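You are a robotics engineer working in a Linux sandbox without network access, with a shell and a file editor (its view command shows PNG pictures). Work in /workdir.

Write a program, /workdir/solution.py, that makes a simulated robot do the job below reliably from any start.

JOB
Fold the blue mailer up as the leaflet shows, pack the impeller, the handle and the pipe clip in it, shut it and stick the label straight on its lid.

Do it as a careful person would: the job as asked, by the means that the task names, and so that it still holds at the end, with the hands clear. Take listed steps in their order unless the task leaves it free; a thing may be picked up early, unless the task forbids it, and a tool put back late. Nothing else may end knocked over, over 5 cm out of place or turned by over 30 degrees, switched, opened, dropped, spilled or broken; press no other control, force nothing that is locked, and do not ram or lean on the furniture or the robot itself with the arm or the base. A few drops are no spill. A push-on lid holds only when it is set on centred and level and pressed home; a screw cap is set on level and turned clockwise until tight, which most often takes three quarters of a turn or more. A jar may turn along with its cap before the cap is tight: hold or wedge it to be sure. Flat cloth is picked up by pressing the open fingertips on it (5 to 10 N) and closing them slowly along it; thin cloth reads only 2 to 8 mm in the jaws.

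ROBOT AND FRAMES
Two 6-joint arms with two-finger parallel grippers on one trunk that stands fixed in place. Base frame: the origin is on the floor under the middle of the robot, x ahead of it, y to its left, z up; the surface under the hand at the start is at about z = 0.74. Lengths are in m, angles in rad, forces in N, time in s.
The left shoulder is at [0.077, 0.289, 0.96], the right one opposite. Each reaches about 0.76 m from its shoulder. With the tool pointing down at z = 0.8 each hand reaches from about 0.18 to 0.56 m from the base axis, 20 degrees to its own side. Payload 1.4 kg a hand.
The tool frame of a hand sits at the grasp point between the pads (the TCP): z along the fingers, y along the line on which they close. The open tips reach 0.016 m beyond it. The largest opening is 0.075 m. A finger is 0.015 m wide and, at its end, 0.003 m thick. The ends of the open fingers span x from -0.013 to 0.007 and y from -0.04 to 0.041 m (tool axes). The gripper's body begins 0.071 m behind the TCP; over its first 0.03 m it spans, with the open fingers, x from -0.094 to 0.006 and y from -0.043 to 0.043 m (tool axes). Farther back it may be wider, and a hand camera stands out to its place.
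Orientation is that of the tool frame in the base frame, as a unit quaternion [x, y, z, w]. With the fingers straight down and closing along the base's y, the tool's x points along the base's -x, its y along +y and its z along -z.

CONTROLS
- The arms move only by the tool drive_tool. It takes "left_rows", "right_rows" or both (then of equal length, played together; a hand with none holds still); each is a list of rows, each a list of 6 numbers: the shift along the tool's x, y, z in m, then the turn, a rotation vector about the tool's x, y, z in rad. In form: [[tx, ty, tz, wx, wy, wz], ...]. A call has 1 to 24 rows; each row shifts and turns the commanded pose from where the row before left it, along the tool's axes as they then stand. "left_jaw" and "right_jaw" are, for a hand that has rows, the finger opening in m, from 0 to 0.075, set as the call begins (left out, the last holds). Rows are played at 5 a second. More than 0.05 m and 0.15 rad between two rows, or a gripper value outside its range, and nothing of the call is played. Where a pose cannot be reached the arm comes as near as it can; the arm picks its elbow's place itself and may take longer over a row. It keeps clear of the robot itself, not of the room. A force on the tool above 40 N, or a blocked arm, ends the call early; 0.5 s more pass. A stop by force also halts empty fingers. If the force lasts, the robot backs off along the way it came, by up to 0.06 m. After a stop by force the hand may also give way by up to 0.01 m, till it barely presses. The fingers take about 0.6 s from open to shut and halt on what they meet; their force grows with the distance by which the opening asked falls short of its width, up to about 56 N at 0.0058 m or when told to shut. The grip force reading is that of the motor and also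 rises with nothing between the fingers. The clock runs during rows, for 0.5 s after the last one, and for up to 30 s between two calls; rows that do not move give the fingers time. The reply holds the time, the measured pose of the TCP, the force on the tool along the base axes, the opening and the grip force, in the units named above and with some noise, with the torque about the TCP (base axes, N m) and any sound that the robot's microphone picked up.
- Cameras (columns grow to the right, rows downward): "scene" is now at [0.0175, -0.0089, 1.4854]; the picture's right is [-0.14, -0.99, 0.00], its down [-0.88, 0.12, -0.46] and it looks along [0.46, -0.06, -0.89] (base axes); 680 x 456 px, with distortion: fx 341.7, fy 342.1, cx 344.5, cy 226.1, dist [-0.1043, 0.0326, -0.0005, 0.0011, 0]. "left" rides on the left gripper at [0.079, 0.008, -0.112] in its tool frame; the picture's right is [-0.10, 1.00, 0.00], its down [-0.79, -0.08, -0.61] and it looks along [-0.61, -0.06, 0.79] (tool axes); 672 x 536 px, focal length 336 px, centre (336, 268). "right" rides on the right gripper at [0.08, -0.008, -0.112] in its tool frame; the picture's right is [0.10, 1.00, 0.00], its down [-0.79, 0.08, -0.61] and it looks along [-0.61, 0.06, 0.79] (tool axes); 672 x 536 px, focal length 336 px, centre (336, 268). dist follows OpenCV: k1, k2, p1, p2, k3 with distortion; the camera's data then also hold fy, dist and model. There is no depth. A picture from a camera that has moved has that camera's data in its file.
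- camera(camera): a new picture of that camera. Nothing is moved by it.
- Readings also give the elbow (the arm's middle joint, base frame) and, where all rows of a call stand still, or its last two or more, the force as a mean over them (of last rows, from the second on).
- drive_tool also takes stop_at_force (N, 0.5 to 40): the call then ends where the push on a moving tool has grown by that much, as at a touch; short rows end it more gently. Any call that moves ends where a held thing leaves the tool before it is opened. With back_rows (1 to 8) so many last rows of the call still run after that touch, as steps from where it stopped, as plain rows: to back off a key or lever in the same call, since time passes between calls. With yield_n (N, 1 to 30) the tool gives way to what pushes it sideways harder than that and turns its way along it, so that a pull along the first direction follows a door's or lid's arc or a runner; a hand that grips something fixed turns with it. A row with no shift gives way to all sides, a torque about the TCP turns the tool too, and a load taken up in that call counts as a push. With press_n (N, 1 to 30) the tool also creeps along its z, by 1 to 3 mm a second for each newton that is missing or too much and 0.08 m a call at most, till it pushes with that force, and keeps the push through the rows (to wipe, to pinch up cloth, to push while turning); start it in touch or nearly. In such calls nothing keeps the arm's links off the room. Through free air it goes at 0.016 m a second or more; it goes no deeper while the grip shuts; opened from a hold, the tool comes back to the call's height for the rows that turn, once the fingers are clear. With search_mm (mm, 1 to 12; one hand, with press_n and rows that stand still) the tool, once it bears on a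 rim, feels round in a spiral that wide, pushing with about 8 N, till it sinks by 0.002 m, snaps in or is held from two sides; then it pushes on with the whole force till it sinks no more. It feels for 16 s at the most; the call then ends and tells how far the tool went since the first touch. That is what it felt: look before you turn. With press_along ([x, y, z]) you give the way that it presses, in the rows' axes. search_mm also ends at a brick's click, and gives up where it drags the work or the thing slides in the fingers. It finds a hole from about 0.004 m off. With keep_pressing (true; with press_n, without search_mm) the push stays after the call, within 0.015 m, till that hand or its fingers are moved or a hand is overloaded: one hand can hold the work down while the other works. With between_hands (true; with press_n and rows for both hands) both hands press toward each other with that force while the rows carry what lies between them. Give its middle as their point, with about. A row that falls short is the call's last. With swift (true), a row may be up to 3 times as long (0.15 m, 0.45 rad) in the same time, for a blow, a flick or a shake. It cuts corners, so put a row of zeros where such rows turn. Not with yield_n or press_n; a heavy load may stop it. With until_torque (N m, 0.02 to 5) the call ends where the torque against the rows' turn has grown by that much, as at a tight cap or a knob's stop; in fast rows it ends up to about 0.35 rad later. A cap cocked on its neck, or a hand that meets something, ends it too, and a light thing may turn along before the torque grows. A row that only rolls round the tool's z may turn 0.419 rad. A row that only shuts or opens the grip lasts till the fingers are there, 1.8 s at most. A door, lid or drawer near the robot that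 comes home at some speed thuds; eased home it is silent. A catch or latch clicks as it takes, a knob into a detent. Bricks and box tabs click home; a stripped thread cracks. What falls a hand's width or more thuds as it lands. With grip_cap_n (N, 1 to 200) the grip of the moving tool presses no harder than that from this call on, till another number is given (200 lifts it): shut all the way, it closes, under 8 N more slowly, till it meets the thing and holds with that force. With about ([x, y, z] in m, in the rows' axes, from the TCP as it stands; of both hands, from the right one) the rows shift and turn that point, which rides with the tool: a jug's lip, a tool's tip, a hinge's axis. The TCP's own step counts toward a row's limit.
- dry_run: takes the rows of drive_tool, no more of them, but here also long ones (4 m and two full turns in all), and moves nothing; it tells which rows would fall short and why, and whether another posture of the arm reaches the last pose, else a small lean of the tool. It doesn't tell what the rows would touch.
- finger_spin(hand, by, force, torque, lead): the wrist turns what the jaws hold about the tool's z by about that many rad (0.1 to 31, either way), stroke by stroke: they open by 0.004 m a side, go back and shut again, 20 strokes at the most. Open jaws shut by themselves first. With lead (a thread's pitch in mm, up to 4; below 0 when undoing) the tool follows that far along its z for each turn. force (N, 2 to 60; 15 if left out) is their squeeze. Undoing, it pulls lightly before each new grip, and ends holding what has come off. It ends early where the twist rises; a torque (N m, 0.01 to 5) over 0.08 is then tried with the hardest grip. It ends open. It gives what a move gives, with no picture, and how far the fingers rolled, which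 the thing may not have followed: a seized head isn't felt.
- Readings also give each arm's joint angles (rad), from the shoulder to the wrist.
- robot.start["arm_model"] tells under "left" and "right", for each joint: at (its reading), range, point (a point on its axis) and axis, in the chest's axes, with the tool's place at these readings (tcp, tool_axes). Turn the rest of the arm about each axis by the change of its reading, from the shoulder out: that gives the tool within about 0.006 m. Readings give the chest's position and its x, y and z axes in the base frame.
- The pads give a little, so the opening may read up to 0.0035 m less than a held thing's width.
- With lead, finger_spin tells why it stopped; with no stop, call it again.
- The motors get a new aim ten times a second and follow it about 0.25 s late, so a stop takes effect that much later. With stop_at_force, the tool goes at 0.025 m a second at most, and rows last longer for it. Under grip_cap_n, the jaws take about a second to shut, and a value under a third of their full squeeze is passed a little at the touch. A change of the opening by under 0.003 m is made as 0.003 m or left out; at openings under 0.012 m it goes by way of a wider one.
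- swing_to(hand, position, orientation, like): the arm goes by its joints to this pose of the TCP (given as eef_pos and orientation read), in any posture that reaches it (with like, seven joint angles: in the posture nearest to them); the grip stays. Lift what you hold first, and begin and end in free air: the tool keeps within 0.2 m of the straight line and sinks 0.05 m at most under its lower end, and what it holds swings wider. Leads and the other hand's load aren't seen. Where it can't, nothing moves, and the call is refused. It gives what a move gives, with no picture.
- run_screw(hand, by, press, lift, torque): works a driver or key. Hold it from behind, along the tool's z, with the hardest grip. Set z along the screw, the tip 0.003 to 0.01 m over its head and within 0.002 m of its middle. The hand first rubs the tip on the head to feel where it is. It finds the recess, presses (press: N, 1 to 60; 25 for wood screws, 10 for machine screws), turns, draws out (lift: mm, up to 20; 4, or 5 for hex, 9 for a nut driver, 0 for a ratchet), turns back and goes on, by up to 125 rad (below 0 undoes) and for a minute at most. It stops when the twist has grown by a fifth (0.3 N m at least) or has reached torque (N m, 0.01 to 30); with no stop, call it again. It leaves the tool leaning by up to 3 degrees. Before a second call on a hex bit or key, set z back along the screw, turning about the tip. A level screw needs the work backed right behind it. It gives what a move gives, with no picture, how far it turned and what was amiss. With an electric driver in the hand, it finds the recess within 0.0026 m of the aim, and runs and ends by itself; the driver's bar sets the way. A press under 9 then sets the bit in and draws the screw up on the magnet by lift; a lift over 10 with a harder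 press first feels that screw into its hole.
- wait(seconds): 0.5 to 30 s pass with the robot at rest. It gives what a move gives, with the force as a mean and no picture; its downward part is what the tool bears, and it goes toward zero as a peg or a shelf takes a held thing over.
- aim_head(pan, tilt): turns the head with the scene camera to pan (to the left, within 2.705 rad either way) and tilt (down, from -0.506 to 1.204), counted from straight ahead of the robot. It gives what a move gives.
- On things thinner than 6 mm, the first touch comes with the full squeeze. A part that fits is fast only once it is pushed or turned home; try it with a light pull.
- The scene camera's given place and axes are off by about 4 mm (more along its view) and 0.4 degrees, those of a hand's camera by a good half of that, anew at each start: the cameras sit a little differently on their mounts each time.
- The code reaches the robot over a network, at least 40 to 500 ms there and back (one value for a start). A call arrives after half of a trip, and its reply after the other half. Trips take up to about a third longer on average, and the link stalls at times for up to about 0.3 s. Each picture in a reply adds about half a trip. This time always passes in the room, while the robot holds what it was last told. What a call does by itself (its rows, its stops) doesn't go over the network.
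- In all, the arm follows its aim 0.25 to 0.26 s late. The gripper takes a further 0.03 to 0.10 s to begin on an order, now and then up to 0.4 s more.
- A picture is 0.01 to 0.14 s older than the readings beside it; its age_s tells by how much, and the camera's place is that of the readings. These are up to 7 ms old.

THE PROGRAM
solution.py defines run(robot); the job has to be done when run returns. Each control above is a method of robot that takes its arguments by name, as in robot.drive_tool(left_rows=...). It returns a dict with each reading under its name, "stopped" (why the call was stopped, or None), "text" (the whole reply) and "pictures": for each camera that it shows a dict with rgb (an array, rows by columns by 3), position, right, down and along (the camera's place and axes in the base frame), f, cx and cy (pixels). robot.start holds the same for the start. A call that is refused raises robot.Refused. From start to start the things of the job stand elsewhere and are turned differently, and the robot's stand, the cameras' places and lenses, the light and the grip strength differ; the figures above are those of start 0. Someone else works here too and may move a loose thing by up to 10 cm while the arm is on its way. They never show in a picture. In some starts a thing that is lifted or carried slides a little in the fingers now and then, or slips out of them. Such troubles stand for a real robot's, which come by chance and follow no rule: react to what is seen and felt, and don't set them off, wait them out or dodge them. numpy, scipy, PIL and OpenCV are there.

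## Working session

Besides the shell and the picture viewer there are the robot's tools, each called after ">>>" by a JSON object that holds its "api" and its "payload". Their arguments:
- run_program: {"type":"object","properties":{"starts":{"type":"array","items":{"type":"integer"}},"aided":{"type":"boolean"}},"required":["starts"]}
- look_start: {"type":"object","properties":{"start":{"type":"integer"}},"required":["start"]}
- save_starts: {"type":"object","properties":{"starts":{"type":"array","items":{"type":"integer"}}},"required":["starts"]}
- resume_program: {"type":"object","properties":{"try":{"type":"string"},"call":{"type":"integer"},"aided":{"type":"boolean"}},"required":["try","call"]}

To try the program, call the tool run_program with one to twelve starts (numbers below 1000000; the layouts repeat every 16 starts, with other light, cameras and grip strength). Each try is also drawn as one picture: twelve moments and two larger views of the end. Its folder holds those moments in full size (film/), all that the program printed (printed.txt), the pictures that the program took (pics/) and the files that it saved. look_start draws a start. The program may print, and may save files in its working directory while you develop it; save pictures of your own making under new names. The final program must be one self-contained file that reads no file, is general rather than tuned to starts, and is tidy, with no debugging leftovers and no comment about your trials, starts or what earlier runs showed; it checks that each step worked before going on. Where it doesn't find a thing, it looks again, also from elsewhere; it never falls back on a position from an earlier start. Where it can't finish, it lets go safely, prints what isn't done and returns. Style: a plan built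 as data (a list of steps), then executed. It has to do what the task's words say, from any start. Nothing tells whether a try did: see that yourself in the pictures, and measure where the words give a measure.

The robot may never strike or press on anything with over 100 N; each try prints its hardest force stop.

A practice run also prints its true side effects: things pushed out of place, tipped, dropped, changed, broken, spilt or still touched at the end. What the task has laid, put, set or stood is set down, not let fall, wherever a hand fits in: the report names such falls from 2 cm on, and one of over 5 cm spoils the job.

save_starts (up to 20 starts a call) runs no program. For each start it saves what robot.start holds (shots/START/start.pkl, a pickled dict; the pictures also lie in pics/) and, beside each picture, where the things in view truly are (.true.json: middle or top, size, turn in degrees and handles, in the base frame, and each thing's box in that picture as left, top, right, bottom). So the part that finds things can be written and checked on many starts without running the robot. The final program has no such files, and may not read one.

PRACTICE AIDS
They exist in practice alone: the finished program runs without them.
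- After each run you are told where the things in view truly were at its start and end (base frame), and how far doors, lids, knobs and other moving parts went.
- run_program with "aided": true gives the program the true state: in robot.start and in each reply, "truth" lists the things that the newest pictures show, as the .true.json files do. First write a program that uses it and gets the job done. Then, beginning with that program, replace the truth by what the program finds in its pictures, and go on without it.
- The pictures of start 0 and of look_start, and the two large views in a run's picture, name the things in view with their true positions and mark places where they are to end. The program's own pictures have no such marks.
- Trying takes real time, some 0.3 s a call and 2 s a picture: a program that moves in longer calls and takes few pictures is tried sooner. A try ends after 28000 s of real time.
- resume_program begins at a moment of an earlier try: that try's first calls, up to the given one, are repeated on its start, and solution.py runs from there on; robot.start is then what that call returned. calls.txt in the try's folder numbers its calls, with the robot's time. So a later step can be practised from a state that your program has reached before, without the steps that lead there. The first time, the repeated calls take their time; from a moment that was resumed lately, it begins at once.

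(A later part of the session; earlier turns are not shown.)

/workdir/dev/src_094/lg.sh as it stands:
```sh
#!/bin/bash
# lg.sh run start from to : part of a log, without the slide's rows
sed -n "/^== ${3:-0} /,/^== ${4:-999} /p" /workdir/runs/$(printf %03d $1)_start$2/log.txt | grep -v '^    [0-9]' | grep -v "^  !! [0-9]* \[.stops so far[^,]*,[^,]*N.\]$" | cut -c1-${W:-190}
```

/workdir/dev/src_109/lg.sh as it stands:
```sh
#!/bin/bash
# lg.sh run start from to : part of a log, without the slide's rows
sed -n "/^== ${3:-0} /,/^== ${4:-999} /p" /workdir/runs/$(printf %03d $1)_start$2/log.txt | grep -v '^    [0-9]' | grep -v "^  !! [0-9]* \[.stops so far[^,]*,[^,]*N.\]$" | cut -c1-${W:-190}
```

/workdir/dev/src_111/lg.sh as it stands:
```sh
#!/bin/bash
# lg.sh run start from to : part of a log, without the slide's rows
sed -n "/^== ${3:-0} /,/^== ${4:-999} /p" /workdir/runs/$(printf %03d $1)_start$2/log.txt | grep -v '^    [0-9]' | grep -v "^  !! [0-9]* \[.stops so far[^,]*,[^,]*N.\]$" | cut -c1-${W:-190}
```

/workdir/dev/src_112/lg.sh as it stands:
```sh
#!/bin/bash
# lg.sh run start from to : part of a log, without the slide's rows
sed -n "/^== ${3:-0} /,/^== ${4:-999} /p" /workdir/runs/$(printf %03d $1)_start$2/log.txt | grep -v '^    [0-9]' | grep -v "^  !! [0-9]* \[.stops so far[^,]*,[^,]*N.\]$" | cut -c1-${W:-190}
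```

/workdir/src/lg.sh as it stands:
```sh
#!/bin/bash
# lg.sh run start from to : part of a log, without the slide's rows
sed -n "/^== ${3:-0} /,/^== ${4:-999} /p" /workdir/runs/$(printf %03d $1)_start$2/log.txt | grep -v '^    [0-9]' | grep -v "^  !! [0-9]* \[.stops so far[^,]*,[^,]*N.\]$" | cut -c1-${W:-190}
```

>>> {"api": "run_program", "payload": {"starts": [236,235,251,245,246,247,248,250,252,253,254,259], "aided": true}}

```text
start 236: the program ran to its end; ended at 1679 s after 851 calls; force stops 0; side effects: none; picture: runs/121_start236/film.png
truly, at the start (base frame, m): blue mailer middle [0.272, 0.047, 0.741], turned -117.0 degrees; impeller middle [0.475, 0.272, 0.748], turned 91.0 degrees; blue mailer inside top [0.276, 0.045, 0.743], turned -117.0 degrees; handle middle [0.223, 0.278, 0.748], turned -165.0 degrees; pipe clip middle [0.334, 0.328, 0.748], turned -176.0 degrees; blue mailer right outer wall middle [0.217, -0.062, 0.741], turned to -0.0 degrees (shut 90.0, open 0.0); blue mailer back wall middle [0.353, 0.006, 0.741], turned to -0.0 degrees (shut 90.0, open 0.0); blue mailer right back ear middle [0.302, -0.091, 0.741], turned to 0.0 degrees (shut 90.0, open 0.0); blue mailer right wall top middle [0.2, -0.096, 0.741], turned to 0.0 degrees (shut 90.0, open 0.0); blue mailer front wall middle [0.192, 0.088, 0.741], turned to 0.0 degrees (shut 90.0, open 0.0); blue mailer left inner wall middle [0.361, 0.223, 0.741], turned to 0.0 degrees (shut 90.0, open 0.0); blue mailer left wall top middle [0.344, 0.19, 0.741], turned to 0.0 degrees (shut 90.0, open 0.0); blue mailer left front ear middle [0.242, 0.186, 0.741], turned to -0.0 degrees (shut 90.0, open 0.0); blue mailer right inner wall middle [0.184, -0.128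, 0.741], turned to 0.0 degrees (shut 90.0, open 0.0); blue mailer left outer wall middle [0.328, 0.157, 0.741], turned to -0.0 degrees (shut 90.0, open 0.0); blue mailer lid middle [0.433, -0.034, 0.741], turned to -0.0 degrees (shut 90.0, open 0.0)
truly, at the end (base frame, m): label middle [0.382, -0.007, 0.81], turned -63.0 degrees; label feeder middle [0.457, -0.379, 0.777], turned -98.0 degrees; blue mailer left wall top middle [0.333, 0.084, 0.81], turned to 89.0 degrees (shut 90.0, open 0.0); blue mailer left outer wall middle [0.331, 0.086, 0.776], turned to 89.6 degrees (shut 90.0, open 0.0); blue mailer left lid wing middle [0.338, 0.076, 0.783], turned to 93.0 degrees (shut 90.0, open 0.0)
truly, parts that move: blue mailer right outer wall turns from 90 (shut) to 0 (open) degrees: -0 at the start, -0 to 90.4 on the way, 89.6 at the end; blue mailer back wall turns from 90 (shut) to 0 (open) degrees: -0 at the start, -0 to 143 on the way, 90.9 at the end; blue mailer right back ear turns from 90 (shut) to 0 (open) degrees: 0 at the start, -14.3 to 158.5 on the way, 90 at the end; blue mailer right wall top turns from 90 (shut) to 0 (open) degrees: 0 at the start, -0.1 to 99.6 on the way, 90.7 at the end; blue mailer front wall turns from 90 (shut) to 0 (open) degrees: 0 at the start, 0 to 96.7 on the way, 89.4 at the end; blue mailer left inner wall turns from 90 (shut) to 0 (open) degrees: 0 at the start, 0 to 110.4 on the way, 90.4 at the end; blue mailer left wall top turns from 90 (shut) to 0 (open) degrees: 0 at the start, -0.1 to 97 on the way, 89 at the end; blue mailer left front ear turns from 90 (shut) to 0 (open) degrees: -0 at the start, -0 to 145.2 on the way, 89.5 at the end
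EXC 39 @539 test ['pack', 'look']
END 56 851

start 235: the program ran to its end; ended at 1857 s after 914 calls; force stops 0; side effects: none; picture: runs/121_start235/film.png
truly, at the start (base frame, m): blue mailer middle [0.256, 0.042, 0.741], turned -98.0 degrees; impeller middle [0.341, 0.363, 0.748], turned -130.0 degrees; blue mailer inside top [0.26, 0.042, 0.743], turned -98.0 degrees; handle middle [0.527, 0.298, 0.748], turned 97.0 degrees; pipe clip middle [0.423, 0.427, 0.748], turned 170.0 degrees; label middle [0.232, -0.3, 0.815], turned -119.0 degrees; label feeder middle [0.264, -0.319, 0.777], turned -119.0 degrees; blue mailer left inner wall middle [0.283, 0.237, 0.741], turned to 0.0 degrees (shut 90.0, open 0.0); blue mailer left wall top middle [0.278, 0.201, 0.741], turned to 0.0 degrees (shut 90.0, open 0.0); blue mailer right inner wall middle [0.228, -0.152, 0.741], turned to 0.0 degrees (shut 90.0, open 0.0); blue mailer left outer wall middle [0.273, 0.164, 0.741], turned to -0.0 degrees (shut 90.0, open 0.0); blue mailer left back ear middle [0.359, 0.139, 0.741], turned to 0.0 degrees (shut 90.0, open 0.0); blue mailer right wall top middle [0.234, -0.116, 0.741], turned to 0.0 degrees (shut 90.0, open 0.0); blue mailer left front ear middle [0.183, 0.164, 0.741], turned to -0.0 degrees (shut 90.0, open 0.0); blue mailer right back ear middle [0.329, -0.079, 0.741], turned to 0.0 degrees (shut 90.0, open 0.0); blue mailer right outer wall middle [0.239, -0.079, 0.741], turned to -0.0 degrees (shut 90.0, open 0.0)
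truly, at the end (base frame, m): label middle [0.386, 0.022, 0.81], turned -62.0 degrees; label feeder middle [0.264, -0.319, 0.777], turned -119.0 degrees; blue mailer left wall top middle [0.338, 0.111, 0.81], turned to 89.0 degrees (shut 90.0, open 0.0); blue mailer left outer wall middle [0.336, 0.114, 0.776], turned to 89.6 degrees (shut 90.0, open 0.0); blue mailer left lid wing middle [0.344, 0.103, 0.783], turned to 94.0 degrees (shut 90.0, open 0.0)
truly, parts that move: blue mailer left inner wall turns from 90 (shut) to 0 (open) degrees: 0 at the start, 0 to 109.9 on the way, 90.4 at the end; blue mailer left wall top turns from 90 (shut) to 0 (open) degrees: 0 at the start, 0 to 99.3 on the way, 89 at the end; blue mailer right inner wall turns from 90 (shut) to 0 (open) degrees: 0 at the start, 0 to 107.3 on the way, 89.3 at the end; blue mailer left outer wall turns from 90 (shut) to 0 (open) degrees: -0 at the start, -1.1 to 90.4 on the way, 89.6 at the end; blue mailer left back ear turns from 90 (shut) to 0 (open) degrees: 0 at the start, -23.1 to 149.5 on the way, 90 at the end; blue mailer right wall top turns from 90 (shut) to 0 (open) degrees: 0 at the start, -0.1 to 99.8 on the way, 90.1 at the end; blue mailer left front ear turns from 90 (shut) to 0 (open) degrees: -0 at the start, -0 to 144.5 on the way, 89.5 at the end; blue mailer right back ear turns from 90 (shut) to 0 (open) degrees: 0 at the start, -23.1 to 152 on the way, 90 at the end
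EXC 39 @573 test ['pack', 'look']
EXC 54 @802 the label has stayed on its feeder ['take_label']
END 56 914

start 251: the program ran to its end; ended at 1645 s after 786 calls; force stops 0; side effects: none; picture: runs/121_start251/film.png
truly, at the start (base frame, m): blue mailer middle [0.256, 0.042, 0.741], turned -98.0 degrees; impeller middle [0.341, 0.363, 0.748], turned -130.0 degrees; blue mailer inside top [0.26, 0.042, 0.743], turned -98.0 degrees; handle middle [0.527, 0.298, 0.748], turned 97.0 degrees; pipe clip middle [0.423, 0.427, 0.748], turned 170.0 degrees; label middle [0.232, -0.3, 0.815], turned -119.0 degrees; label feeder middle [0.264, -0.319, 0.777], turned -119.0 degrees; blue mailer left inner wall middle [0.283, 0.237, 0.741], turned to 0.0 degrees (shut 90.0, open 0.0); blue mailer left wall top middle [0.278, 0.201, 0.741], turned to 0.0 degrees (shut 90.0, open 0.0); blue mailer right inner wall middle [0.228, -0.152, 0.741], turned to 0.0 degrees (shut 90.0, open 0.0); blue mailer left outer wall middle [0.273, 0.164, 0.741], turned to -0.0 degrees (shut 90.0, open 0.0); blue mailer right wall top middle [0.234, -0.116, 0.741], turned to 0.0 degrees (shut 90.0, open 0.0); blue mailer left back ear middle [0.359, 0.139, 0.741], turned to 0.0 degrees (shut 90.0, open 0.0); blue mailer right back ear middle [0.329, -0.079, 0.741], turned to 0.0 degrees (shut 90.0, open 0.0); blue mailer left front ear middle [0.183, 0.164, 0.741], turned to -0.0 degrees (shut 90.0, open 0.0); blue mailer right outer wall middle [0.239, -0.079, 0.741], turned to -0.0 degrees (shut 90.0, open 0.0)
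truly, at the end (base frame, m): label middle [0.393, 0.028, 0.809], turned -64.0 degrees; label feeder middle [0.264, -0.319, 0.777], turned -119.0 degrees; blue mailer left wall top middle [0.346, 0.123, 0.809], turned to 92.4 degrees (shut 90.0, open 0.0); blue mailer left outer wall middle [0.345, 0.126, 0.776], turned to 89.6 degrees (shut 90.0, open 0.0); blue mailer left lid wing middle [0.352, 0.116, 0.782], turned to 92.5 degrees (shut 90.0, open 0.0)
truly, parts that move: blue mailer left inner wall turns from 90 (shut) to 0 (open) degrees: 0 at the start, 0 to 110.6 on the way, 87 at the end; blue mailer left wall top turns from 90 (shut) to 0 (open) degrees: 0 at the start, -0.1 to 99.4 on the way, 92.4 at the end; blue mailer right inner wall turns from 90 (shut) to 0 (open) degrees: 0 at the start, 0 to 109.9 on the way, 88.8 at the end; blue mailer left outer wall turns from 90 (shut) to 0 (open) degrees: -0 at the start, -0 to 90.4 on the way, 89.6 at the end; blue mailer right wall top turns from 90 (shut) to 0 (open) degrees: 0 at the start, -0.1 to 99.8 on the way, 90.6 at the end; blue mailer left back ear turns from 90 (shut) to 0 (open) degrees: 0 at the start, -23.6 to 145.2 on the way, 89.6 at the end; blue mailer right back ear turns from 90 (shut) to 0 (open) degrees: 0 at the start, -23.6 to 150.1 on the way, 90 at the end; blue mailer left front ear turns from 90 (shut) to 0 (open) degrees: -0 at the start, -0 to 145 on the way, 89.5 at the end
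EXC 40 @505 test ['pack', 'look']
END 56 786

start 245: the program ran to its end; ended at 1815 s after 866 calls; force stops 0; side effects: none; picture: runs/121_start245/film.png
truly, at the start (base frame, m): blue mailer middle [0.327, -0.083, 0.741], turned -104.0 degrees; impeller middle [0.507, 0.085, 0.748], turned 26.0 degrees; blue mailer inside top [0.331, -0.084, 0.743], turned -104.0 degrees; handle middle [0.43, 0.287, 0.748], turned 113.0 degrees; pipe clip middle [0.514, 0.286, 0.748], turned 140.0 degrees; label middle [0.462, -0.372, 0.815], turned -58.0 degrees; blue mailer front wall middle [0.239, -0.061, 0.741], turned to 0.0 degrees (shut 90.0, open 0.0); blue mailer left inner wall middle [0.375, 0.107, 0.741], turned to 0.0 degrees (shut 90.0, open 0.0); blue mailer right front ear middle [0.213, -0.168, 0.741], turned to -0.0 degrees (shut 90.0, open 0.0); blue mailer left wall top middle [0.366, 0.072, 0.741], turned to 0.0 degrees (shut 90.0, open 0.0); blue mailer left front ear middle [0.267, 0.045, 0.741], turned to -0.0 degrees (shut 90.0, open 0.0); blue mailer right outer wall middle [0.297, -0.202, 0.741], turned to -0.0 degrees (shut 90.0, open 0.0); blue mailer left outer wall middle [0.357, 0.036, 0.741], turned to -0.0 degrees (shut 90.0, open 0.0); blue mailer right wall top middle [0.288, -0.238, 0.741], turned to 0.0 degrees (shut 90.0, open 0.0); blue mailer back wall middle [0.415, -0.105, 0.741], turned to -0.0 degrees (shut 90.0, open 0.0); blue mailer right back ear middle [0.386, -0.212, 0.741], turned to 0.0 degrees (shut 90.0, open 0.0)
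truly, at the end (base frame, m): label middle [0.404, 0.007, 0.81], turned -61.0 degrees; label feeder middle [0.494, -0.352, 0.777], turned -58.0 degrees; blue mailer left wall top middle [0.351, 0.098, 0.809], turned to 90.7 degrees (shut 90.0, open 0.0); blue mailer left outer wall middle [0.349, 0.101, 0.776], turned to 89.6 degrees (shut 90.0, open 0.0); blue mailer left lid wing middle [0.356, 0.09, 0.783], turned to 93.7 degrees (shut 90.0, open 0.0)
truly, parts that move: blue mailer front wall turns from 90 (shut) to 0 (open) degrees: 0 at the start, 0 to 97.6 on the way, 89.4 at the end; blue mailer left inner wall turns from 90 (shut) to 0 (open) degrees: 0 at the start, 0 to 109.8 on the way, 88.7 at the end; blue mailer right front ear turns from 90 (shut) to 0 (open) degrees: -0 at the start, -0 to 142.6 on the way, 89.5 at the end; blue mailer left wall top turns from 90 (shut) to 0 (open) degrees: 0 at the start, -0.1 to 99.3 on the way, 90.7 at the end; blue mailer left front ear turns from 90 (shut) to 0 (open) degrees: -0 at the start, -0 to 142.5 on the way, 89.5 at the end; blue mailer right outer wall turns from 90 (shut) to 0 (open) degrees: -0 at the start, -0 to 90.4 on the way, 89.6 at the end; blue mailer left outer wall turns from 90 (shut) to 0 (open) degrees: -0 at the start, -0.6 to 90.4 on the way, 89.6 at the end; blue mailer right wall top turns from 90 (shut) to 0 (open) degrees: 0 at the start, -0.1 to 99.9 on the way, 92 at the end
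EXC 38 @535 test ['pack', 'look']
END 56 866

start 246: the program ran to its end; ended at 1621 s after 846 calls; force stops 0; side effects: none; picture: runs/121_start246/film.png
truly, at the start (base frame, m): blue mailer middle [0.298, -0.04, 0.741], turned -103.0 degrees; impeller middle [0.482, 0.077, 0.748], turned -128.0 degrees; blue mailer inside top [0.302, -0.041, 0.743], turned -103.0 degrees; handle middle [0.444, 0.295, 0.748], turned 140.0 degrees; pipe clip middle [0.552, 0.167, 0.748], turned 65.0 degrees; label middle [0.382, -0.415, 0.815], turned -125.0 degrees; blue mailer right outer wall middle [0.27, -0.16, 0.741], turned to -0.0 degrees (shut 90.0, open 0.0); blue mailer right wall top middle [0.262, -0.196, 0.741], turned to 0.0 degrees (shut 90.0, open 0.0); blue mailer right back ear middle [0.36, -0.167, 0.741], turned to 0.0 degrees (shut 90.0, open 0.0); blue mailer right inner wall middle [0.254, -0.232, 0.741], turned to 0.0 degrees (shut 90.0, open 0.0); blue mailer right front ear middle [0.186, -0.128, 0.741], turned to -0.0 degrees (shut 90.0, open 0.0); blue mailer back wall middle [0.386, -0.061, 0.741], turned to -0.0 degrees (shut 90.0, open 0.0); blue mailer front wall middle [0.21, -0.02, 0.741], turned to 0.0 degrees (shut 90.0, open 0.0); blue mailer right lid wing middle [0.45, -0.18, 0.741], turned to 0.0 degrees (shut 90.0, open 0.0); blue mailer lid middle [0.473, -0.08, 0.741], turned to -0.0 degrees (shut 90.0, open 0.0); blue mailer left back ear middle [0.409, 0.047, 0.741], turned to 0.0 degrees (shut 90.0, open 0.0)
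truly, at the end (base frame, m): label middle [0.385, 0.003, 0.81], turned -60.0 degrees; label feeder middle [0.413, -0.437, 0.777], turned -125.0 degrees; blue mailer left wall top middle [0.336, 0.091, 0.809], turned to 91.7 degrees (shut 90.0, open 0.0); blue mailer left outer wall middle [0.334, 0.094, 0.776], turned to 89.6 degrees (shut 90.0, open 0.0); blue mailer left lid wing middle [0.341, 0.084, 0.783], turned to 91.9 degrees (shut 90.0, open 0.0)
truly, parts that move: blue mailer right outer wall turns from 90 (shut) to 0 (open) degrees: -0 at the start, -0 to 90.4 on the way, 89.6 at the end; blue mailer right wall top turns from 90 (shut) to 0 (open) degrees: 0 at the start, -0.1 to 99.6 on the way, 91.2 at the end; blue mailer right back ear turns from 90 (shut) to 0 (open) degrees: 0 at the start, -27.8 to 155.1 on the way, 89.9 at the end; blue mailer right inner wall turns from 90 (shut) to 0 (open) degrees: 0 at the start, 0 to 107.3 on the way, 88.2 at the end; blue mailer right front ear turns from 90 (shut) to 0 (open) degrees: -0 at the start, -0 to 145.3 on the way, 89.5 at the end; blue mailer back wall turns from 90 (shut) to 0 (open) degrees: -0 at the start, -0 to 148.2 on the way, 90.9 at the end; blue mailer front wall turns from 90 (shut) to 0 (open) degrees: 0 at the start, 0 to 97.6 on the way, 89.4 at the end; blue mailer right lid wing turns from 90 (shut) to 0 (open) degrees: 0 at the start, 0 to 154.7 on the way, 91.6 at the end
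EXC 3 @58 the pipe clip isn't where it was ['clear_away', 'shelve', 'pick_up']
EXC 38 @495 test ['pack', 'look']
END 56 846

start 247: the program ran to its end; ended at 1765 s after 866 calls; force stops 0; side effects: none; picture: runs/121_start247/film.png
truly, at the start (base frame, m): blue mailer middle [0.322, -0.021, 0.741], turned -147.0 degrees; impeller middle [0.215, 0.322, 0.748], turned -173.0 degrees; blue mailer inside top [0.324, -0.025, 0.743], turned -147.0 degrees; handle middle [0.4, 0.29, 0.748], turned 112.0 degrees; pipe clip middle [0.52, 0.246, 0.748], turned 114.0 degrees; label middle [0.475, -0.358, 0.815], turned -67.0 degrees; blue mailer back wall middle [0.371, -0.098, 0.741], turned to -0.0 degrees (shut 90.0, open 0.0); blue mailer right back ear middle [0.277, -0.156, 0.741], turned to 0.0 degrees (shut 90.0, open 0.0); blue mailer left front ear middle [0.366, 0.113, 0.741], turned to -0.0 degrees (shut 90.0, open 0.0); blue mailer right outer wall middle [0.219, -0.088, 0.741], turned to -0.0 degrees (shut 90.0, open 0.0); blue mailer lid middle [0.419, -0.172, 0.741], turned to -0.0 degrees (shut 90.0, open 0.0); blue mailer right wall top middle [0.187, -0.108, 0.741], turned to -0.0 degrees (shut 90.0, open 0.0); blue mailer right lid wing middle [0.333, -0.228, 0.741], turned to 0.0 degrees (shut 90.0, open 0.0); blue mailer front wall middle [0.273, 0.054, 0.741], turned to 0.0 degrees (shut 90.0, open 0.0); blue mailer left back ear middle [0.462, -0.037, 0.741], turned to 0.0 degrees (shut 90.0, open 0.0); blue mailer right front ear middle [0.181, -0.006, 0.741], turned to -0.0 degrees (shut 90.0, open 0.0)
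truly, at the end (base frame, m): label middle [0.38, 0.0, 0.81], turned -64.0 degrees; label feeder middle [0.51, -0.344, 0.777], turned -67.0 degrees; blue mailer left wall top middle [0.336, 0.095, 0.809], turned to 92.8 degrees (shut 90.0, open 0.0); blue mailer left outer wall middle [0.334, 0.098, 0.776], turned to 89.6 degrees (shut 90.0, open 0.0); blue mailer left lid wing middle [0.341, 0.087, 0.783], turned to 91.9 degrees (shut 90.0, open 0.0)
truly, parts that move: blue mailer back wall turns from 90 (shut) to 0 (open) degrees: -0 at the start, -0 to 148.3 on the way, 90.9 at the end; blue mailer right back ear turns from 90 (shut) to 0 (open) degrees: 0 at the start, -27.9 to 156.4 on the way, 89.7 at the end; blue mailer left front ear turns from 90 (shut) to 0 (open) degrees: -0 at the start, -0 to 143.6 on the way, 89.5 at the end; blue mailer right outer wall turns from 90 (shut) to 0 (open) degrees: -0 at the start, -0 to 90.4 on the way, 89.6 at the end; blue mailer lid turns from 90 (shut) to 0 (open) degrees: -0 at the start, -3 to 91.5 on the way, 90.4 at the end; blue mailer right wall top turns from 90 (shut) to 0 (open) degrees: -0 at the start, -0.1 to 99.6 on the way, 90.8 at the end; blue mailer right lid wing turns from 90 (shut) to 0 (open) degrees: 0 at the start, 0 to 159.3 on the way, 94.2 at the end; blue mailer front wall turns from 90 (shut) to 0 (open) degrees: 0 at the start, 0 to 89.8 on the way, 89.4 at the end
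EXC 39 @562 test ['pack', 'look']
END 56 866

start 248: the program ran to its end; ended at 1796 s after 872 calls; force stops 0; side effects: none; picture: runs/121_start248/film.png
truly, at the start (base frame, m): blue mailer middle [0.389, -0.215, 0.741], turned -65.0 degrees; impeller middle [0.295, 0.108, 0.748], turned 57.0 degrees; blue mailer inside top [0.392, -0.213, 0.743], turned -65.0 degrees; handle middle [0.472, 0.091, 0.748], turned -36.0 degrees; pipe clip middle [0.343, 0.243, 0.748], turned -4.0 degrees; label middle [0.329, -0.518, 0.815], turned -65.0 degrees; blue mailer front wall middle [0.307, -0.252, 0.741], turned to 0.0 degrees (shut 90.0, open 0.0); blue mailer left inner wall middle [0.306, -0.036, 0.741], turned to 0.0 degrees (shut 90.0, open 0.0); blue mailer left front ear middle [0.262, -0.152, 0.741], turned to -0.0 degrees (shut 90.0, open 0.0); blue mailer left wall top middle [0.322, -0.069, 0.741], turned to 0.0 degrees (shut 90.0, open 0.0); blue mailer left outer wall middle [0.337, -0.103, 0.741], turned to -0.0 degrees (shut 90.0, open 0.0); blue mailer right front ear middle [0.353, -0.352, 0.741], turned to -0.0 degrees (shut 90.0, open 0.0); blue mailer back wall middle [0.471, -0.177, 0.741], turned to -0.0 degrees (shut 90.0, open 0.0); blue mailer right outer wall middle [0.44, -0.326, 0.741], turned to -0.0 degrees (shut 90.0, open 0.0); blue mailer left back ear middle [0.424, -0.077, 0.741], turned to 0.0 degrees (shut 90.0, open 0.0); blue mailer right wall top middle [0.455, -0.36, 0.741], turned to 0.0 degrees (shut 90.0, open 0.0)
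truly, at the end (base frame, m): label middle [0.383, 0.029, 0.81], turned -56.0 degrees; label feeder middle [0.363, -0.502, 0.777], turned -65.0 degrees; blue mailer left wall top middle [0.325, 0.115, 0.81], turned to 89.3 degrees (shut 90.0, open 0.0); blue mailer left outer wall middle [0.323, 0.118, 0.776], turned to 89.6 degrees (shut 90.0, open 0.0); blue mailer left lid wing middle [0.331, 0.108, 0.783], turned to 91.6 degrees (shut 90.0, open 0.0)
truly, parts that move: blue mailer front wall turns from 90 (shut) to 0 (open) degrees: 0 at the start, 0 to 98.1 on the way, 89.4 at the end; blue mailer left inner wall turns from 90 (shut) to 0 (open) degrees: 0 at the start, 0 to 110.3 on the way, 90 at the end; blue mailer left front ear turns from 90 (shut) to 0 (open) degrees: -0 at the start, -0 to 143.7 on the way, 89.5 at the end; blue mailer left wall top turns from 90 (shut) to 0 (open) degrees: 0 at the start, -0.1 to 99.8 on the way, 89.3 at the end; blue mailer left outer wall turns from 90 (shut) to 0 (open) degrees: -0 at the start, -0.1 to 90.4 on the way, 89.6 at the end; blue mailer right front ear turns from 90 (shut) to 0 (open) degrees: -0 at the start, -0 to 147.6 on the way, 89.5 at the end; blue mailer back wall turns from 90 (shut) to 0 (open) degrees: -0 at the start, -0 to 148.4 on the way, 90.9 at the end; blue mailer right outer wall turns from 90 (shut) to 0 (open) degrees: -0 at the start, -0 to 90.4 on the way, 89.6 at the end
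EXC 38 @525 test ['pack', 'look']
EXC 55 @781 the mailer has been moved ['lay_label', 'watch']
END 56 872

start 250: the program ran to its end; ended at 1778 s after 937 calls; force stops 0; side effects: none; picture: runs/121_start250/film.png
truly, at the start (base frame, m): blue mailer middle [0.331, -0.155, 0.741], turned -114.0 degrees; impeller middle [0.284, 0.184, 0.748], turned 34.0 degrees; blue mailer inside top [0.335, -0.157, 0.743], turned -114.0 degrees; handle middle [0.396, 0.206, 0.748], turned 20.0 degrees; pipe clip middle [0.441, 0.113, 0.748], turned -170.0 degrees; label middle [0.483, -0.459, 0.815], turned -53.0 degrees; blue mailer back wall middle [0.414, -0.192, 0.741], turned to -0.0 degrees (shut 90.0, open 0.0); blue mailer right outer wall middle [0.282, -0.267, 0.741], turned to -0.0 degrees (shut 90.0, open 0.0); blue mailer right back ear middle [0.368, -0.292, 0.741], turned to 0.0 degrees (shut 90.0, open 0.0); blue mailer right wall top middle [0.266, -0.301, 0.741], turned to 0.0 degrees (shut 90.0, open 0.0); blue mailer front wall middle [0.248, -0.119, 0.741], turned to 0.0 degrees (shut 90.0, open 0.0); blue mailer left front ear middle [0.294, -0.019, 0.741], turned to -0.0 degrees (shut 90.0, open 0.0); blue mailer right front ear middle [0.205, -0.22, 0.741], turned to -0.0 degrees (shut 90.0, open 0.0); blue mailer right inner wall middle [0.252, -0.335, 0.741], turned to 0.0 degrees (shut 90.0, open 0.0); blue mailer lid middle [0.495, -0.228, 0.741], turned to -0.0 degrees (shut 90.0, open 0.0); blue mailer right lid wing middle [0.454, -0.321, 0.741], turned to 0.0 degrees (shut 90.0, open 0.0)
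truly, at the end (base frame, m): label middle [0.413, -0.006, 0.809], turned -62.0 degrees; label feeder middle [0.513, -0.436, 0.777], turned -53.0 degrees; blue mailer left wall top middle [0.362, 0.085, 0.81], turned to 88.9 degrees (shut 90.0, open 0.0); blue mailer left outer wall middle [0.361, 0.088, 0.776], turned to 89.6 degrees (shut 90.0, open 0.0); blue mailer left lid wing middle [0.368, 0.077, 0.782], turned to 93.2 degrees (shut 90.0, open 0.0)
truly, parts that move: blue mailer back wall turns from 90 (shut) to 0 (open) degrees: -0 at the start, -0 to 144.6 on the way, 91 at the end; blue mailer right outer wall turns from 90 (shut) to 0 (open) degrees: -0 at the start, -0 to 90.4 on the way, 89.6 at the end; blue mailer right back ear turns from 90 (shut) to 0 (open) degrees: 0 at the start, -19.2 to 155.2 on the way, 90 at the end; blue mailer right wall top turns from 90 (shut) to 0 (open) degrees: 0 at the start, -0.1 to 99.5 on the way, 90.8 at the end; blue mailer front wall turns from 90 (shut) to 0 (open) degrees: 0 at the start, 0 to 96.1 on the way, 89.4 at the end; blue mailer left front ear turns from 90 (shut) to 0 (open) degrees: -0 at the start, -0 to 146 on the way, 89.5 at the end; blue mailer right front ear turns from 90 (shut) to 0 (open) degrees: -0 at the start, -0 to 146.9 on the way, 89.5 at the end; blue mailer right inner wall turns from 90 (shut) to 0 (open) degrees: 0 at the start, 0 to 107.7 on the way, 88.6 at the end
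EXC 40 @613 test ['pack', 'look']
EXC 55 @819 the mailer has been moved ['lay_label', 'watch', 'look']
END 56 937

start 252: the program ran to its end; ended at 1824 s after 910 calls; force stops 0; side effects: none; picture: runs/121_start252/film.png
truly, at the start (base frame, m): blue mailer middle [0.272, 0.047, 0.741], turned -117.0 degrees; impeller middle [0.475, 0.272, 0.748], turned 91.0 degrees; blue mailer inside top [0.276, 0.045, 0.743], turned -117.0 degrees; handle middle [0.223, 0.278, 0.748], turned -165.0 degrees; pipe clip middle [0.334, 0.328, 0.748], turned -176.0 degrees; label middle [0.42, -0.373, 0.815], turned -98.0 degrees; blue mailer right outer wall middle [0.217, -0.062, 0.741], turned to -0.0 degrees (shut 90.0, open 0.0); blue mailer right back ear middle [0.302, -0.091, 0.741], turned to 0.0 degrees (shut 90.0, open 0.0); blue mailer right wall top middle [0.2, -0.096, 0.741], turned to 0.0 degrees (shut 90.0, open 0.0); blue mailer back wall middle [0.353, 0.006, 0.741], turned to -0.0 degrees (shut 90.0, open 0.0); blue mailer right inner wall middle [0.184, -0.128, 0.741], turned to 0.0 degrees (shut 90.0, open 0.0); blue mailer front wall middle [0.192, 0.088, 0.741], turned to 0.0 degrees (shut 90.0, open 0.0); blue mailer right lid wing middle [0.386, -0.125, 0.741], turned to 0.0 degrees (shut 90.0, open 0.0); blue mailer lid middle [0.433, -0.034, 0.741], turned to -0.0 degrees (shut 90.0, open 0.0); blue mailer left inner wall middle [0.361, 0.223, 0.741], turned to 0.0 degrees (shut 90.0, open 0.0); blue mailer left back ear middle [0.402, 0.105, 0.741], turned to 0.0 degrees (shut 90.0, open 0.0)
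truly, at the end (base frame, m): label middle [0.38, -0.007, 0.81], turned -62.0 degrees; label feeder middle [0.457, -0.379, 0.777], turned -98.0 degrees; blue mailer left wall top middle [0.33, 0.085, 0.809], turned to 92.3 degrees (shut 90.0, open 0.0); blue mailer left outer wall middle [0.328, 0.088, 0.776], turned to 89.6 degrees (shut 90.0, open 0.0); blue mailer left lid wing middle [0.335, 0.078, 0.783], turned to 91.0 degrees (shut 90.0, open 0.0)
truly, parts that move: blue mailer right outer wall turns from 90 (shut) to 0 (open) degrees: -0 at the start, -0.1 to 90.4 on the way, 89.6 at the end; blue mailer right back ear turns from 90 (shut) to 0 (open) degrees: 0 at the start, -16.4 to 156.5 on the way, 89.9 at the end; blue mailer right wall top turns from 90 (shut) to 0 (open) degrees: 0 at the start, -0.1 to 99.5 on the way, 90.3 at the end; blue mailer back wall turns from 90 (shut) to 0 (open) degrees: -0 at the start, -0 to 143.7 on the way, 90.9 at the end; blue mailer right inner wall turns from 90 (shut) to 0 (open) degrees: 0 at the start, 0 to 110.3 on the way, 89.1 at the end; blue mailer front wall turns from 90 (shut) to 0 (open) degrees: 0 at the start, 0 to 97.4 on the way, 89.4 at the end; blue mailer right lid wing turns from 90 (shut) to 0 (open) degrees: 0 at the start, 0 to 158.4 on the way, 94.1 at the end; blue mailer lid turns from 90 (shut) to 0 (open) degrees: -0 at the start, -5.4 to 91.5 on the way, 90.6 at the end
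EXC 39 @604 test ['pack', 'look']
END 56 910

start 253: the program ran to its end; ended at 1669 s after 877 calls; force stops 0; side effects: none; picture: runs/121_start253/film.png
truly, at the start (base frame, m): blue mailer middle [0.436, -0.102, 0.741], turned -61.0 degrees; impeller middle [0.325, 0.299, 0.748], turned 6.0 degrees; blue mailer inside top [0.44, -0.1, 0.743], turned -61.0 degrees; handle middle [0.377, 0.19, 0.748], turned 14.0 degrees; pipe clip middle [0.589, 0.167, 0.748], turned -139.0 degrees; label middle [0.536, -0.405, 0.815], turned -83.0 degrees; label feeder middle [0.573, -0.4, 0.777], turned -83.0 degrees; blue mailer right front ear middle [0.412, -0.241, 0.741], turned to -0.0 degrees (shut 90.0, open 0.0); blue mailer right inner wall middle [0.532, -0.273, 0.741], turned to 0.0 degrees (shut 90.0, open 0.0); blue mailer right wall top middle [0.514, -0.241, 0.741], turned to 0.0 degrees (shut 90.0, open 0.0); blue mailer right outer wall middle [0.496, -0.209, 0.741], turned to -0.0 degrees (shut 90.0, open 0.0); blue mailer front wall middle [0.357, -0.145, 0.741], turned to 0.0 degrees (shut 90.0, open 0.0)
truly, at the end (base frame, m): label middle [0.39, 0.0, 0.809], turned -63.0 degrees; blue mailer left wall top middle [0.342, 0.093, 0.809], turned to 92.6 degrees (shut 90.0, open 0.0); label feeder middle [0.573, -0.4, 0.777], turned -83.0 degrees; blue mailer left outer wall middle [0.341, 0.096, 0.776], turned to 89.6 degrees (shut 90.0, open 0.0); blue mailer left lid wing middle [0.348, 0.085, 0.782], turned to 92.5 degrees (shut 90.0, open 0.0)
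truly, parts that move: blue mailer right front ear turns from 90 (shut) to 0 (open) degrees: -0 at the start, -0 to 150.2 on the way, 89.5 at the end; blue mailer right inner wall turns from 90 (shut) to 0 (open) degrees: 0 at the start, 0 to 110.2 on the way, 89.4 at the end; blue mailer right wall top turns from 90 (shut) to 0 (open) degrees: 0 at the start, -0.1 to 99.6 on the way, 90 at the end; blue mailer right outer wall turns from 90 (shut) to 0 (open) degrees: -0 at the start, -0 to 90.4 on the way, 89.6 at the end; blue mailer front wall turns from 90 (shut) to 0 (open) degrees: 0 at the start, 0 to 98.2 on the way, 89.4 at the end; blue mailer left inner wall turns from 90 (shut) to 0 (open) degrees: 0 at the start, 0 to 110.1 on the way, 86.8 at the end; blue mailer left wall top turns from 90 (shut) to 0 (open) degrees: 0 at the start, -0.1 to 94.7 on the way, 92.6 at the end; blue mailer left back ear turns from 90 (shut) to 0 (open) degrees: 0 at the start, -15.7 to 143.8 on the way, 89.5 at the end
EXC 39 @554 test ['pack', 'look']
END 56 877

start 254: the program ran to its end; ended at 1785 s after 919 calls; force stops 0; side effects: none; picture: runs/121_start254/film.png
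truly, at the start (base frame, m): blue mailer middle [0.254, -0.045, 0.741], turned -88.0 degrees; impeller middle [0.456, 0.253, 0.748], turned 74.0 degrees; blue mailer inside top [0.258, -0.045, 0.743], turned -88.0 degrees; handle middle [0.56, 0.297, 0.748], turned -159.0 degrees; pipe clip middle [0.363, 0.233, 0.748], turned -2.0 degrees; label middle [0.432, -0.377, 0.815], turned -82.0 degrees; blue mailer right back ear middle [0.346, -0.152, 0.741], turned to 0.0 degrees (shut 90.0, open 0.0); blue mailer back wall middle [0.345, -0.042, 0.741], turned to -0.0 degrees (shut 90.0, open 0.0); blue mailer right outer wall middle [0.258, -0.167, 0.741], turned to -0.0 degrees (shut 90.0, open 0.0); blue mailer right wall top middle [0.259, -0.205, 0.741], turned to 0.0 degrees (shut 90.0, open 0.0); blue mailer right lid wing middle [0.436, -0.142, 0.741], turned to 0.0 degrees (shut 90.0, open 0.0); blue mailer lid middle [0.433, -0.04, 0.741], turned to -0.0 degrees (shut 90.0, open 0.0); blue mailer right inner wall middle [0.26, -0.242, 0.741], turned to 0.0 degrees (shut 90.0, open 0.0); blue mailer right front ear middle [0.168, -0.158, 0.741], turned to -0.0 degrees (shut 90.0, open 0.0); blue mailer front wall middle [0.164, -0.048, 0.741], turned to -0.0 degrees (shut 90.0, open 0.0); blue mailer left back ear middle [0.34, 0.068, 0.741], turned to 0.0 degrees (shut 90.0, open 0.0)
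truly, at the end (base frame, m): label middle [0.379, 0.014, 0.81], turned -59.0 degrees; label feeder middle [0.469, -0.371, 0.777], turned -82.0 degrees; blue mailer left wall top middle [0.326, 0.101, 0.81], turned to 89.7 degrees (shut 90.0, open 0.0); blue mailer left outer wall middle [0.324, 0.104, 0.776], turned to 89.6 degrees (shut 90.0, open 0.0); blue mailer left lid wing middle [0.331, 0.095, 0.783], turned to 89.7 degrees (shut 90.0, open 0.0)
truly, parts that move: blue mailer right back ear turns from 90 (shut) to 0 (open) degrees: 0 at the start, -43.4 to 151.7 on the way, 90 at the end; blue mailer back wall turns from 90 (shut) to 0 (open) degrees: -0 at the start, -0 to 151.9 on the way, 90.9 at the end; blue mailer right outer wall turns from 90 (shut) to 0 (open) degrees: -0 at the start, -0 to 90.4 on the way, 89.6 at the end; blue mailer right wall top turns from 90 (shut) to 0 (open) degrees: 0 at the start, -0.1 to 99.6 on the way, 88.3 at the end; blue mailer right lid wing turns from 90 (shut) to 0 (open) degrees: 0 at the start, 0 to 156.4 on the way, 92.5 at the end; blue mailer lid turns from 90 (shut) to 0 (open) degrees: -0 at the start, -3.1 to 91.5 on the way, 90.8 at the end; blue mailer right inner wall turns from 90 (shut) to 0 (open) degrees: 0 at the start, 0 to 110.7 on the way, 91.1 at the end; blue mailer right front ear turns from 90 (shut) to 0 (open) degrees: -0 at the start, -0 to 145.7 on the way, 89.5 at the end
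EXC 39 @599 test ['pack', 'look']
END 56 919

start 259: the program ran to its end; ended at 1764 s after 893 calls; force stops 0; side effects: none; picture: runs/121_start259/film.png
truly, at the start (base frame, m): blue mailer middle [0.396, -0.176, 0.741], turned -97.0 degrees; impeller middle [0.326, 0.134, 0.748], turned 138.0 degrees; blue mailer inside top [0.399, -0.176, 0.743], turned -97.0 degrees; handle middle [0.576, 0.087, 0.748], turned 37.0 degrees; pipe clip middle [0.463, 0.238, 0.748], turned 154.0 degrees; label middle [0.588, -0.528, 0.815], turned -54.0 degrees; blue mailer front wall middle [0.306, -0.164, 0.741], turned to 0.0 degrees (shut 90.0, open 0.0); blue mailer right front ear middle [0.293, -0.274, 0.741], turned to -0.0 degrees (shut 90.0, open 0.0); blue mailer right outer wall middle [0.38, -0.297, 0.741], turned to -0.0 degrees (shut 90.0, open 0.0); blue mailer right wall top middle [0.375, -0.334, 0.741], turned to 0.0 degrees (shut 90.0, open 0.0); blue mailer back wall middle [0.485, -0.187, 0.741], turned to -0.0 degrees (shut 90.0, open 0.0); blue mailer left front ear middle [0.321, -0.055, 0.741], turned to -0.0 degrees (shut 90.0, open 0.0); blue mailer right back ear middle [0.47, -0.296, 0.741], turned to 0.0 degrees (shut 90.0, open 0.0); blue mailer left outer wall middle [0.411, -0.054, 0.741], turned to -0.0 degrees (shut 90.0, open 0.0); blue mailer right inner wall middle [0.371, -0.371, 0.741], turned to 0.0 degrees (shut 90.0, open 0.0); blue mailer left inner wall middle [0.42, 0.019, 0.741], turned to 0.0 degrees (shut 90.0, open 0.0)
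truly, at the end (base frame, m): label middle [0.41, 0.008, 0.809], turned -59.0 degrees; blue mailer left wall top middle [0.354, 0.101, 0.81], turned to 88.6 degrees (shut 90.0, open 0.0); blue mailer left outer wall middle [0.352, 0.104, 0.776], turned to 89.6 degrees (shut 90.0, open 0.0); blue mailer left lid wing middle [0.36, 0.094, 0.782], turned to 91.5 degrees (shut 90.0, open 0.0); label feeder middle [0.618, -0.506, 0.777], turned -54.0 degrees
truly, parts that move: blue mailer front wall turns from 90 (shut) to 0 (open) degrees: 0 at the start, 0 to 98.2 on the way, 89.4 at the end; blue mailer right front ear turns from 90 (shut) to 0 (open) degrees: -0 at the start, -0 to 145.7 on the way, 89.5 at the end; blue mailer right outer wall turns from 90 (shut) to 0 (open) degrees: -0 at the start, -0 to 90.4 on the way, 89.6 at the end; blue mailer right wall top turns from 90 (shut) to 0 (open) degrees: 0 at the start, -0.1 to 99.5 on the way, 90.3 at the end; blue mailer back wall turns from 90 (shut) to 0 (open) degrees: -0 at the start, -0 to 146.5 on the way, 90.9 at the end; blue mailer left front ear turns from 90 (shut) to 0 (open) degrees: -0 at the start, -0 to 148.4 on the way, 89.5 at the end; blue mailer right back ear turns from 90 (shut) to 0 (open) degrees: 0 at the start, -24.2 to 156.6 on the way, 89.9 at the end; blue mailer left outer wall turns from 90 (shut) to 0 (open) degrees: -0 at the start, -0 to 90.4 on the way, 89.6 at the end
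EXC 40 @577 test ['pack', 'look']
EXC 54 @776 the fingers don't get to the label's lip ['take_label']
END 56 893
```

```bash
cd /workdir/src; ls; ./lg.sh 121 235 54 55 2>/dev/null | cut -c1-220 | head -80
```

```text
a_geom.py
b_arm.py
c_model.py
d_track.py
d_xfind.py
e_rig.py
f_fold.py
g_parts.py
g_shove.py
h_shut.py
i_label.py
j_plan.py
lg.sh
log.txt
mk.py
mock.py
rect.py
sh.py
strip.py
x
z_dev.py
== 54 take_label @782 t=1611
back #785 box(382,39,28) e(-2,-1,-0) 
pinch -4.6 corner 1 rise 68 30 z [ 8.7 -5.   0. ] x [-5.  -8.7 -0. ] #786 
lookout True #786 
  label 1.00 [-6.6 -2.8  4. ] [-0.5 -0.  -1.4] #788 
  label 1.00 [-0.6  1.  -0.3] [-0.1  0.8 -0.4] #791 
at [27.6 43.3  7.1] meant [27.4 42.   7.3] #796 
shut [24.3 48.4  5.9] L[-292. -229.   75.] yaw-57 t0 z[0.814, 0.816] f[0.264, -0.319, 0.777] #797 r:[-267.3 -183.5   83.8] F[0 1 2] j0.0/40 
peel [ 3.8 -0.7  6.2] L[-292. -229.   75.] yaw-57 t0 z[0.814, 0.816] f[0.264, -0.319, 0.777] #798 r:[-270.6 -193.6   97.1] F[ 2  2 -1] j0.0/40 
peel [-1.3 -3.9  3.5] L[-292. -229.   75.] yaw-57 t0 z[0.814, 0.816] f[0.264, -0.319, 0.777] #799 r:[-281.4 -197.4  112.4] F[ 1  0 -2] j0.0/39 
peel [-1.6 -2.3  2.9] L[-292. -229.   75.] yaw-57 t0 z[0.814, 0.816] f[0.264, -0.319, 0.777] #800 r:[-286.7 -199.8  135.3] F[-3 -1 -1] j0.0/39 
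peel [-2.  -1.7 -0.1] L[-292. -229.   75.] yaw-57 t0 z[0.814, 0.816] f[0.264, -0.319, 0.777] #801 r:[-289.3 -201.2  165.3] F[-4 -2  0] j0.0/39 
  label 1.00 [-0.2 -0.6  0.3] [ 0.2 -0.4  0.2] #802 
EXC 54 @802 the label has stayed on its feeder ['take_label']
Trouble in laying the label on the lid: the label has stayed on its feeder.
stock front89/? back89/? lid90/? tuck85/? lo89/89.6 lt89/89.0 li89/? lfe89/? lbe89/? lw94/94.0 ro90/? rt90/? ri90/? rfe89/? rbe89/? rw96/? #818 
== 54 take_label @818 t=1680
back #821 
pinch -4.6 corner 1 rise 68 30 z [ 8.7 -5.   0. ] x [-5.  -8.7 -0. ] #822 
lookout True #822 
  label 1.00 [-5.3 -2.8  1.9] [-0.5  0.2 -1.2] #824 
  label 1.00 [-1.   1.3 -0.2] [ 0.2  0.5 -0.3] #827 
at [27.7 41.7  6.9] meant [27.4 42.   7.3] #829 
shut [24.4 39.5 20.4] L[-294. -233.   89.] yaw-57 t0 z[0.814, 0.844] f[0.264, -0.319, 0.777] #830 r:[-273.1 -188.4   96.5] F[1 4 6] j0.0/48 
peel [-2.3 -2.2  9.8] L[-295. -236.   92.] yaw-57 t0 z[0.814, 0.851] f[0.264, -0.319, 0.777] #831 r:[-275.3 -192.1   98.9] F[1 5 5] j0.0/48 
peel [-1.7 -0.5  3.4] L[-297. -236.   98.] yaw-57 t16 z[0.814, 0.861] f[0.264, -0.319, 0.777] #832 r:[-278.9 -194.3  110.5] F[-1  2 -2] j0.0/48 
peel [-0.2 -1.   1.7] L[-300. -241.  108.] yaw-53 t35 z[0.815, 0.881] f[0.264, -0.319, 0.777] #833 r:[-283.6 -199.4  132.1] F[-3 -2  0] j0.0/48 
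peel [-0.7  0.2 -0.5] L[-312. -229.  127.] yaw-61 t71 z[0.823, 0.911] f[0.264, -0.319, 0.777] #834 r:[-286.1 -200.3  163. ] F[-3 -2  0] j0.0/48 
  label 0.08 [-4.3  0.3 -0.3] [ 0.1  0.  -1.1] #835 
== 55 lay_label @835 t=1710
```

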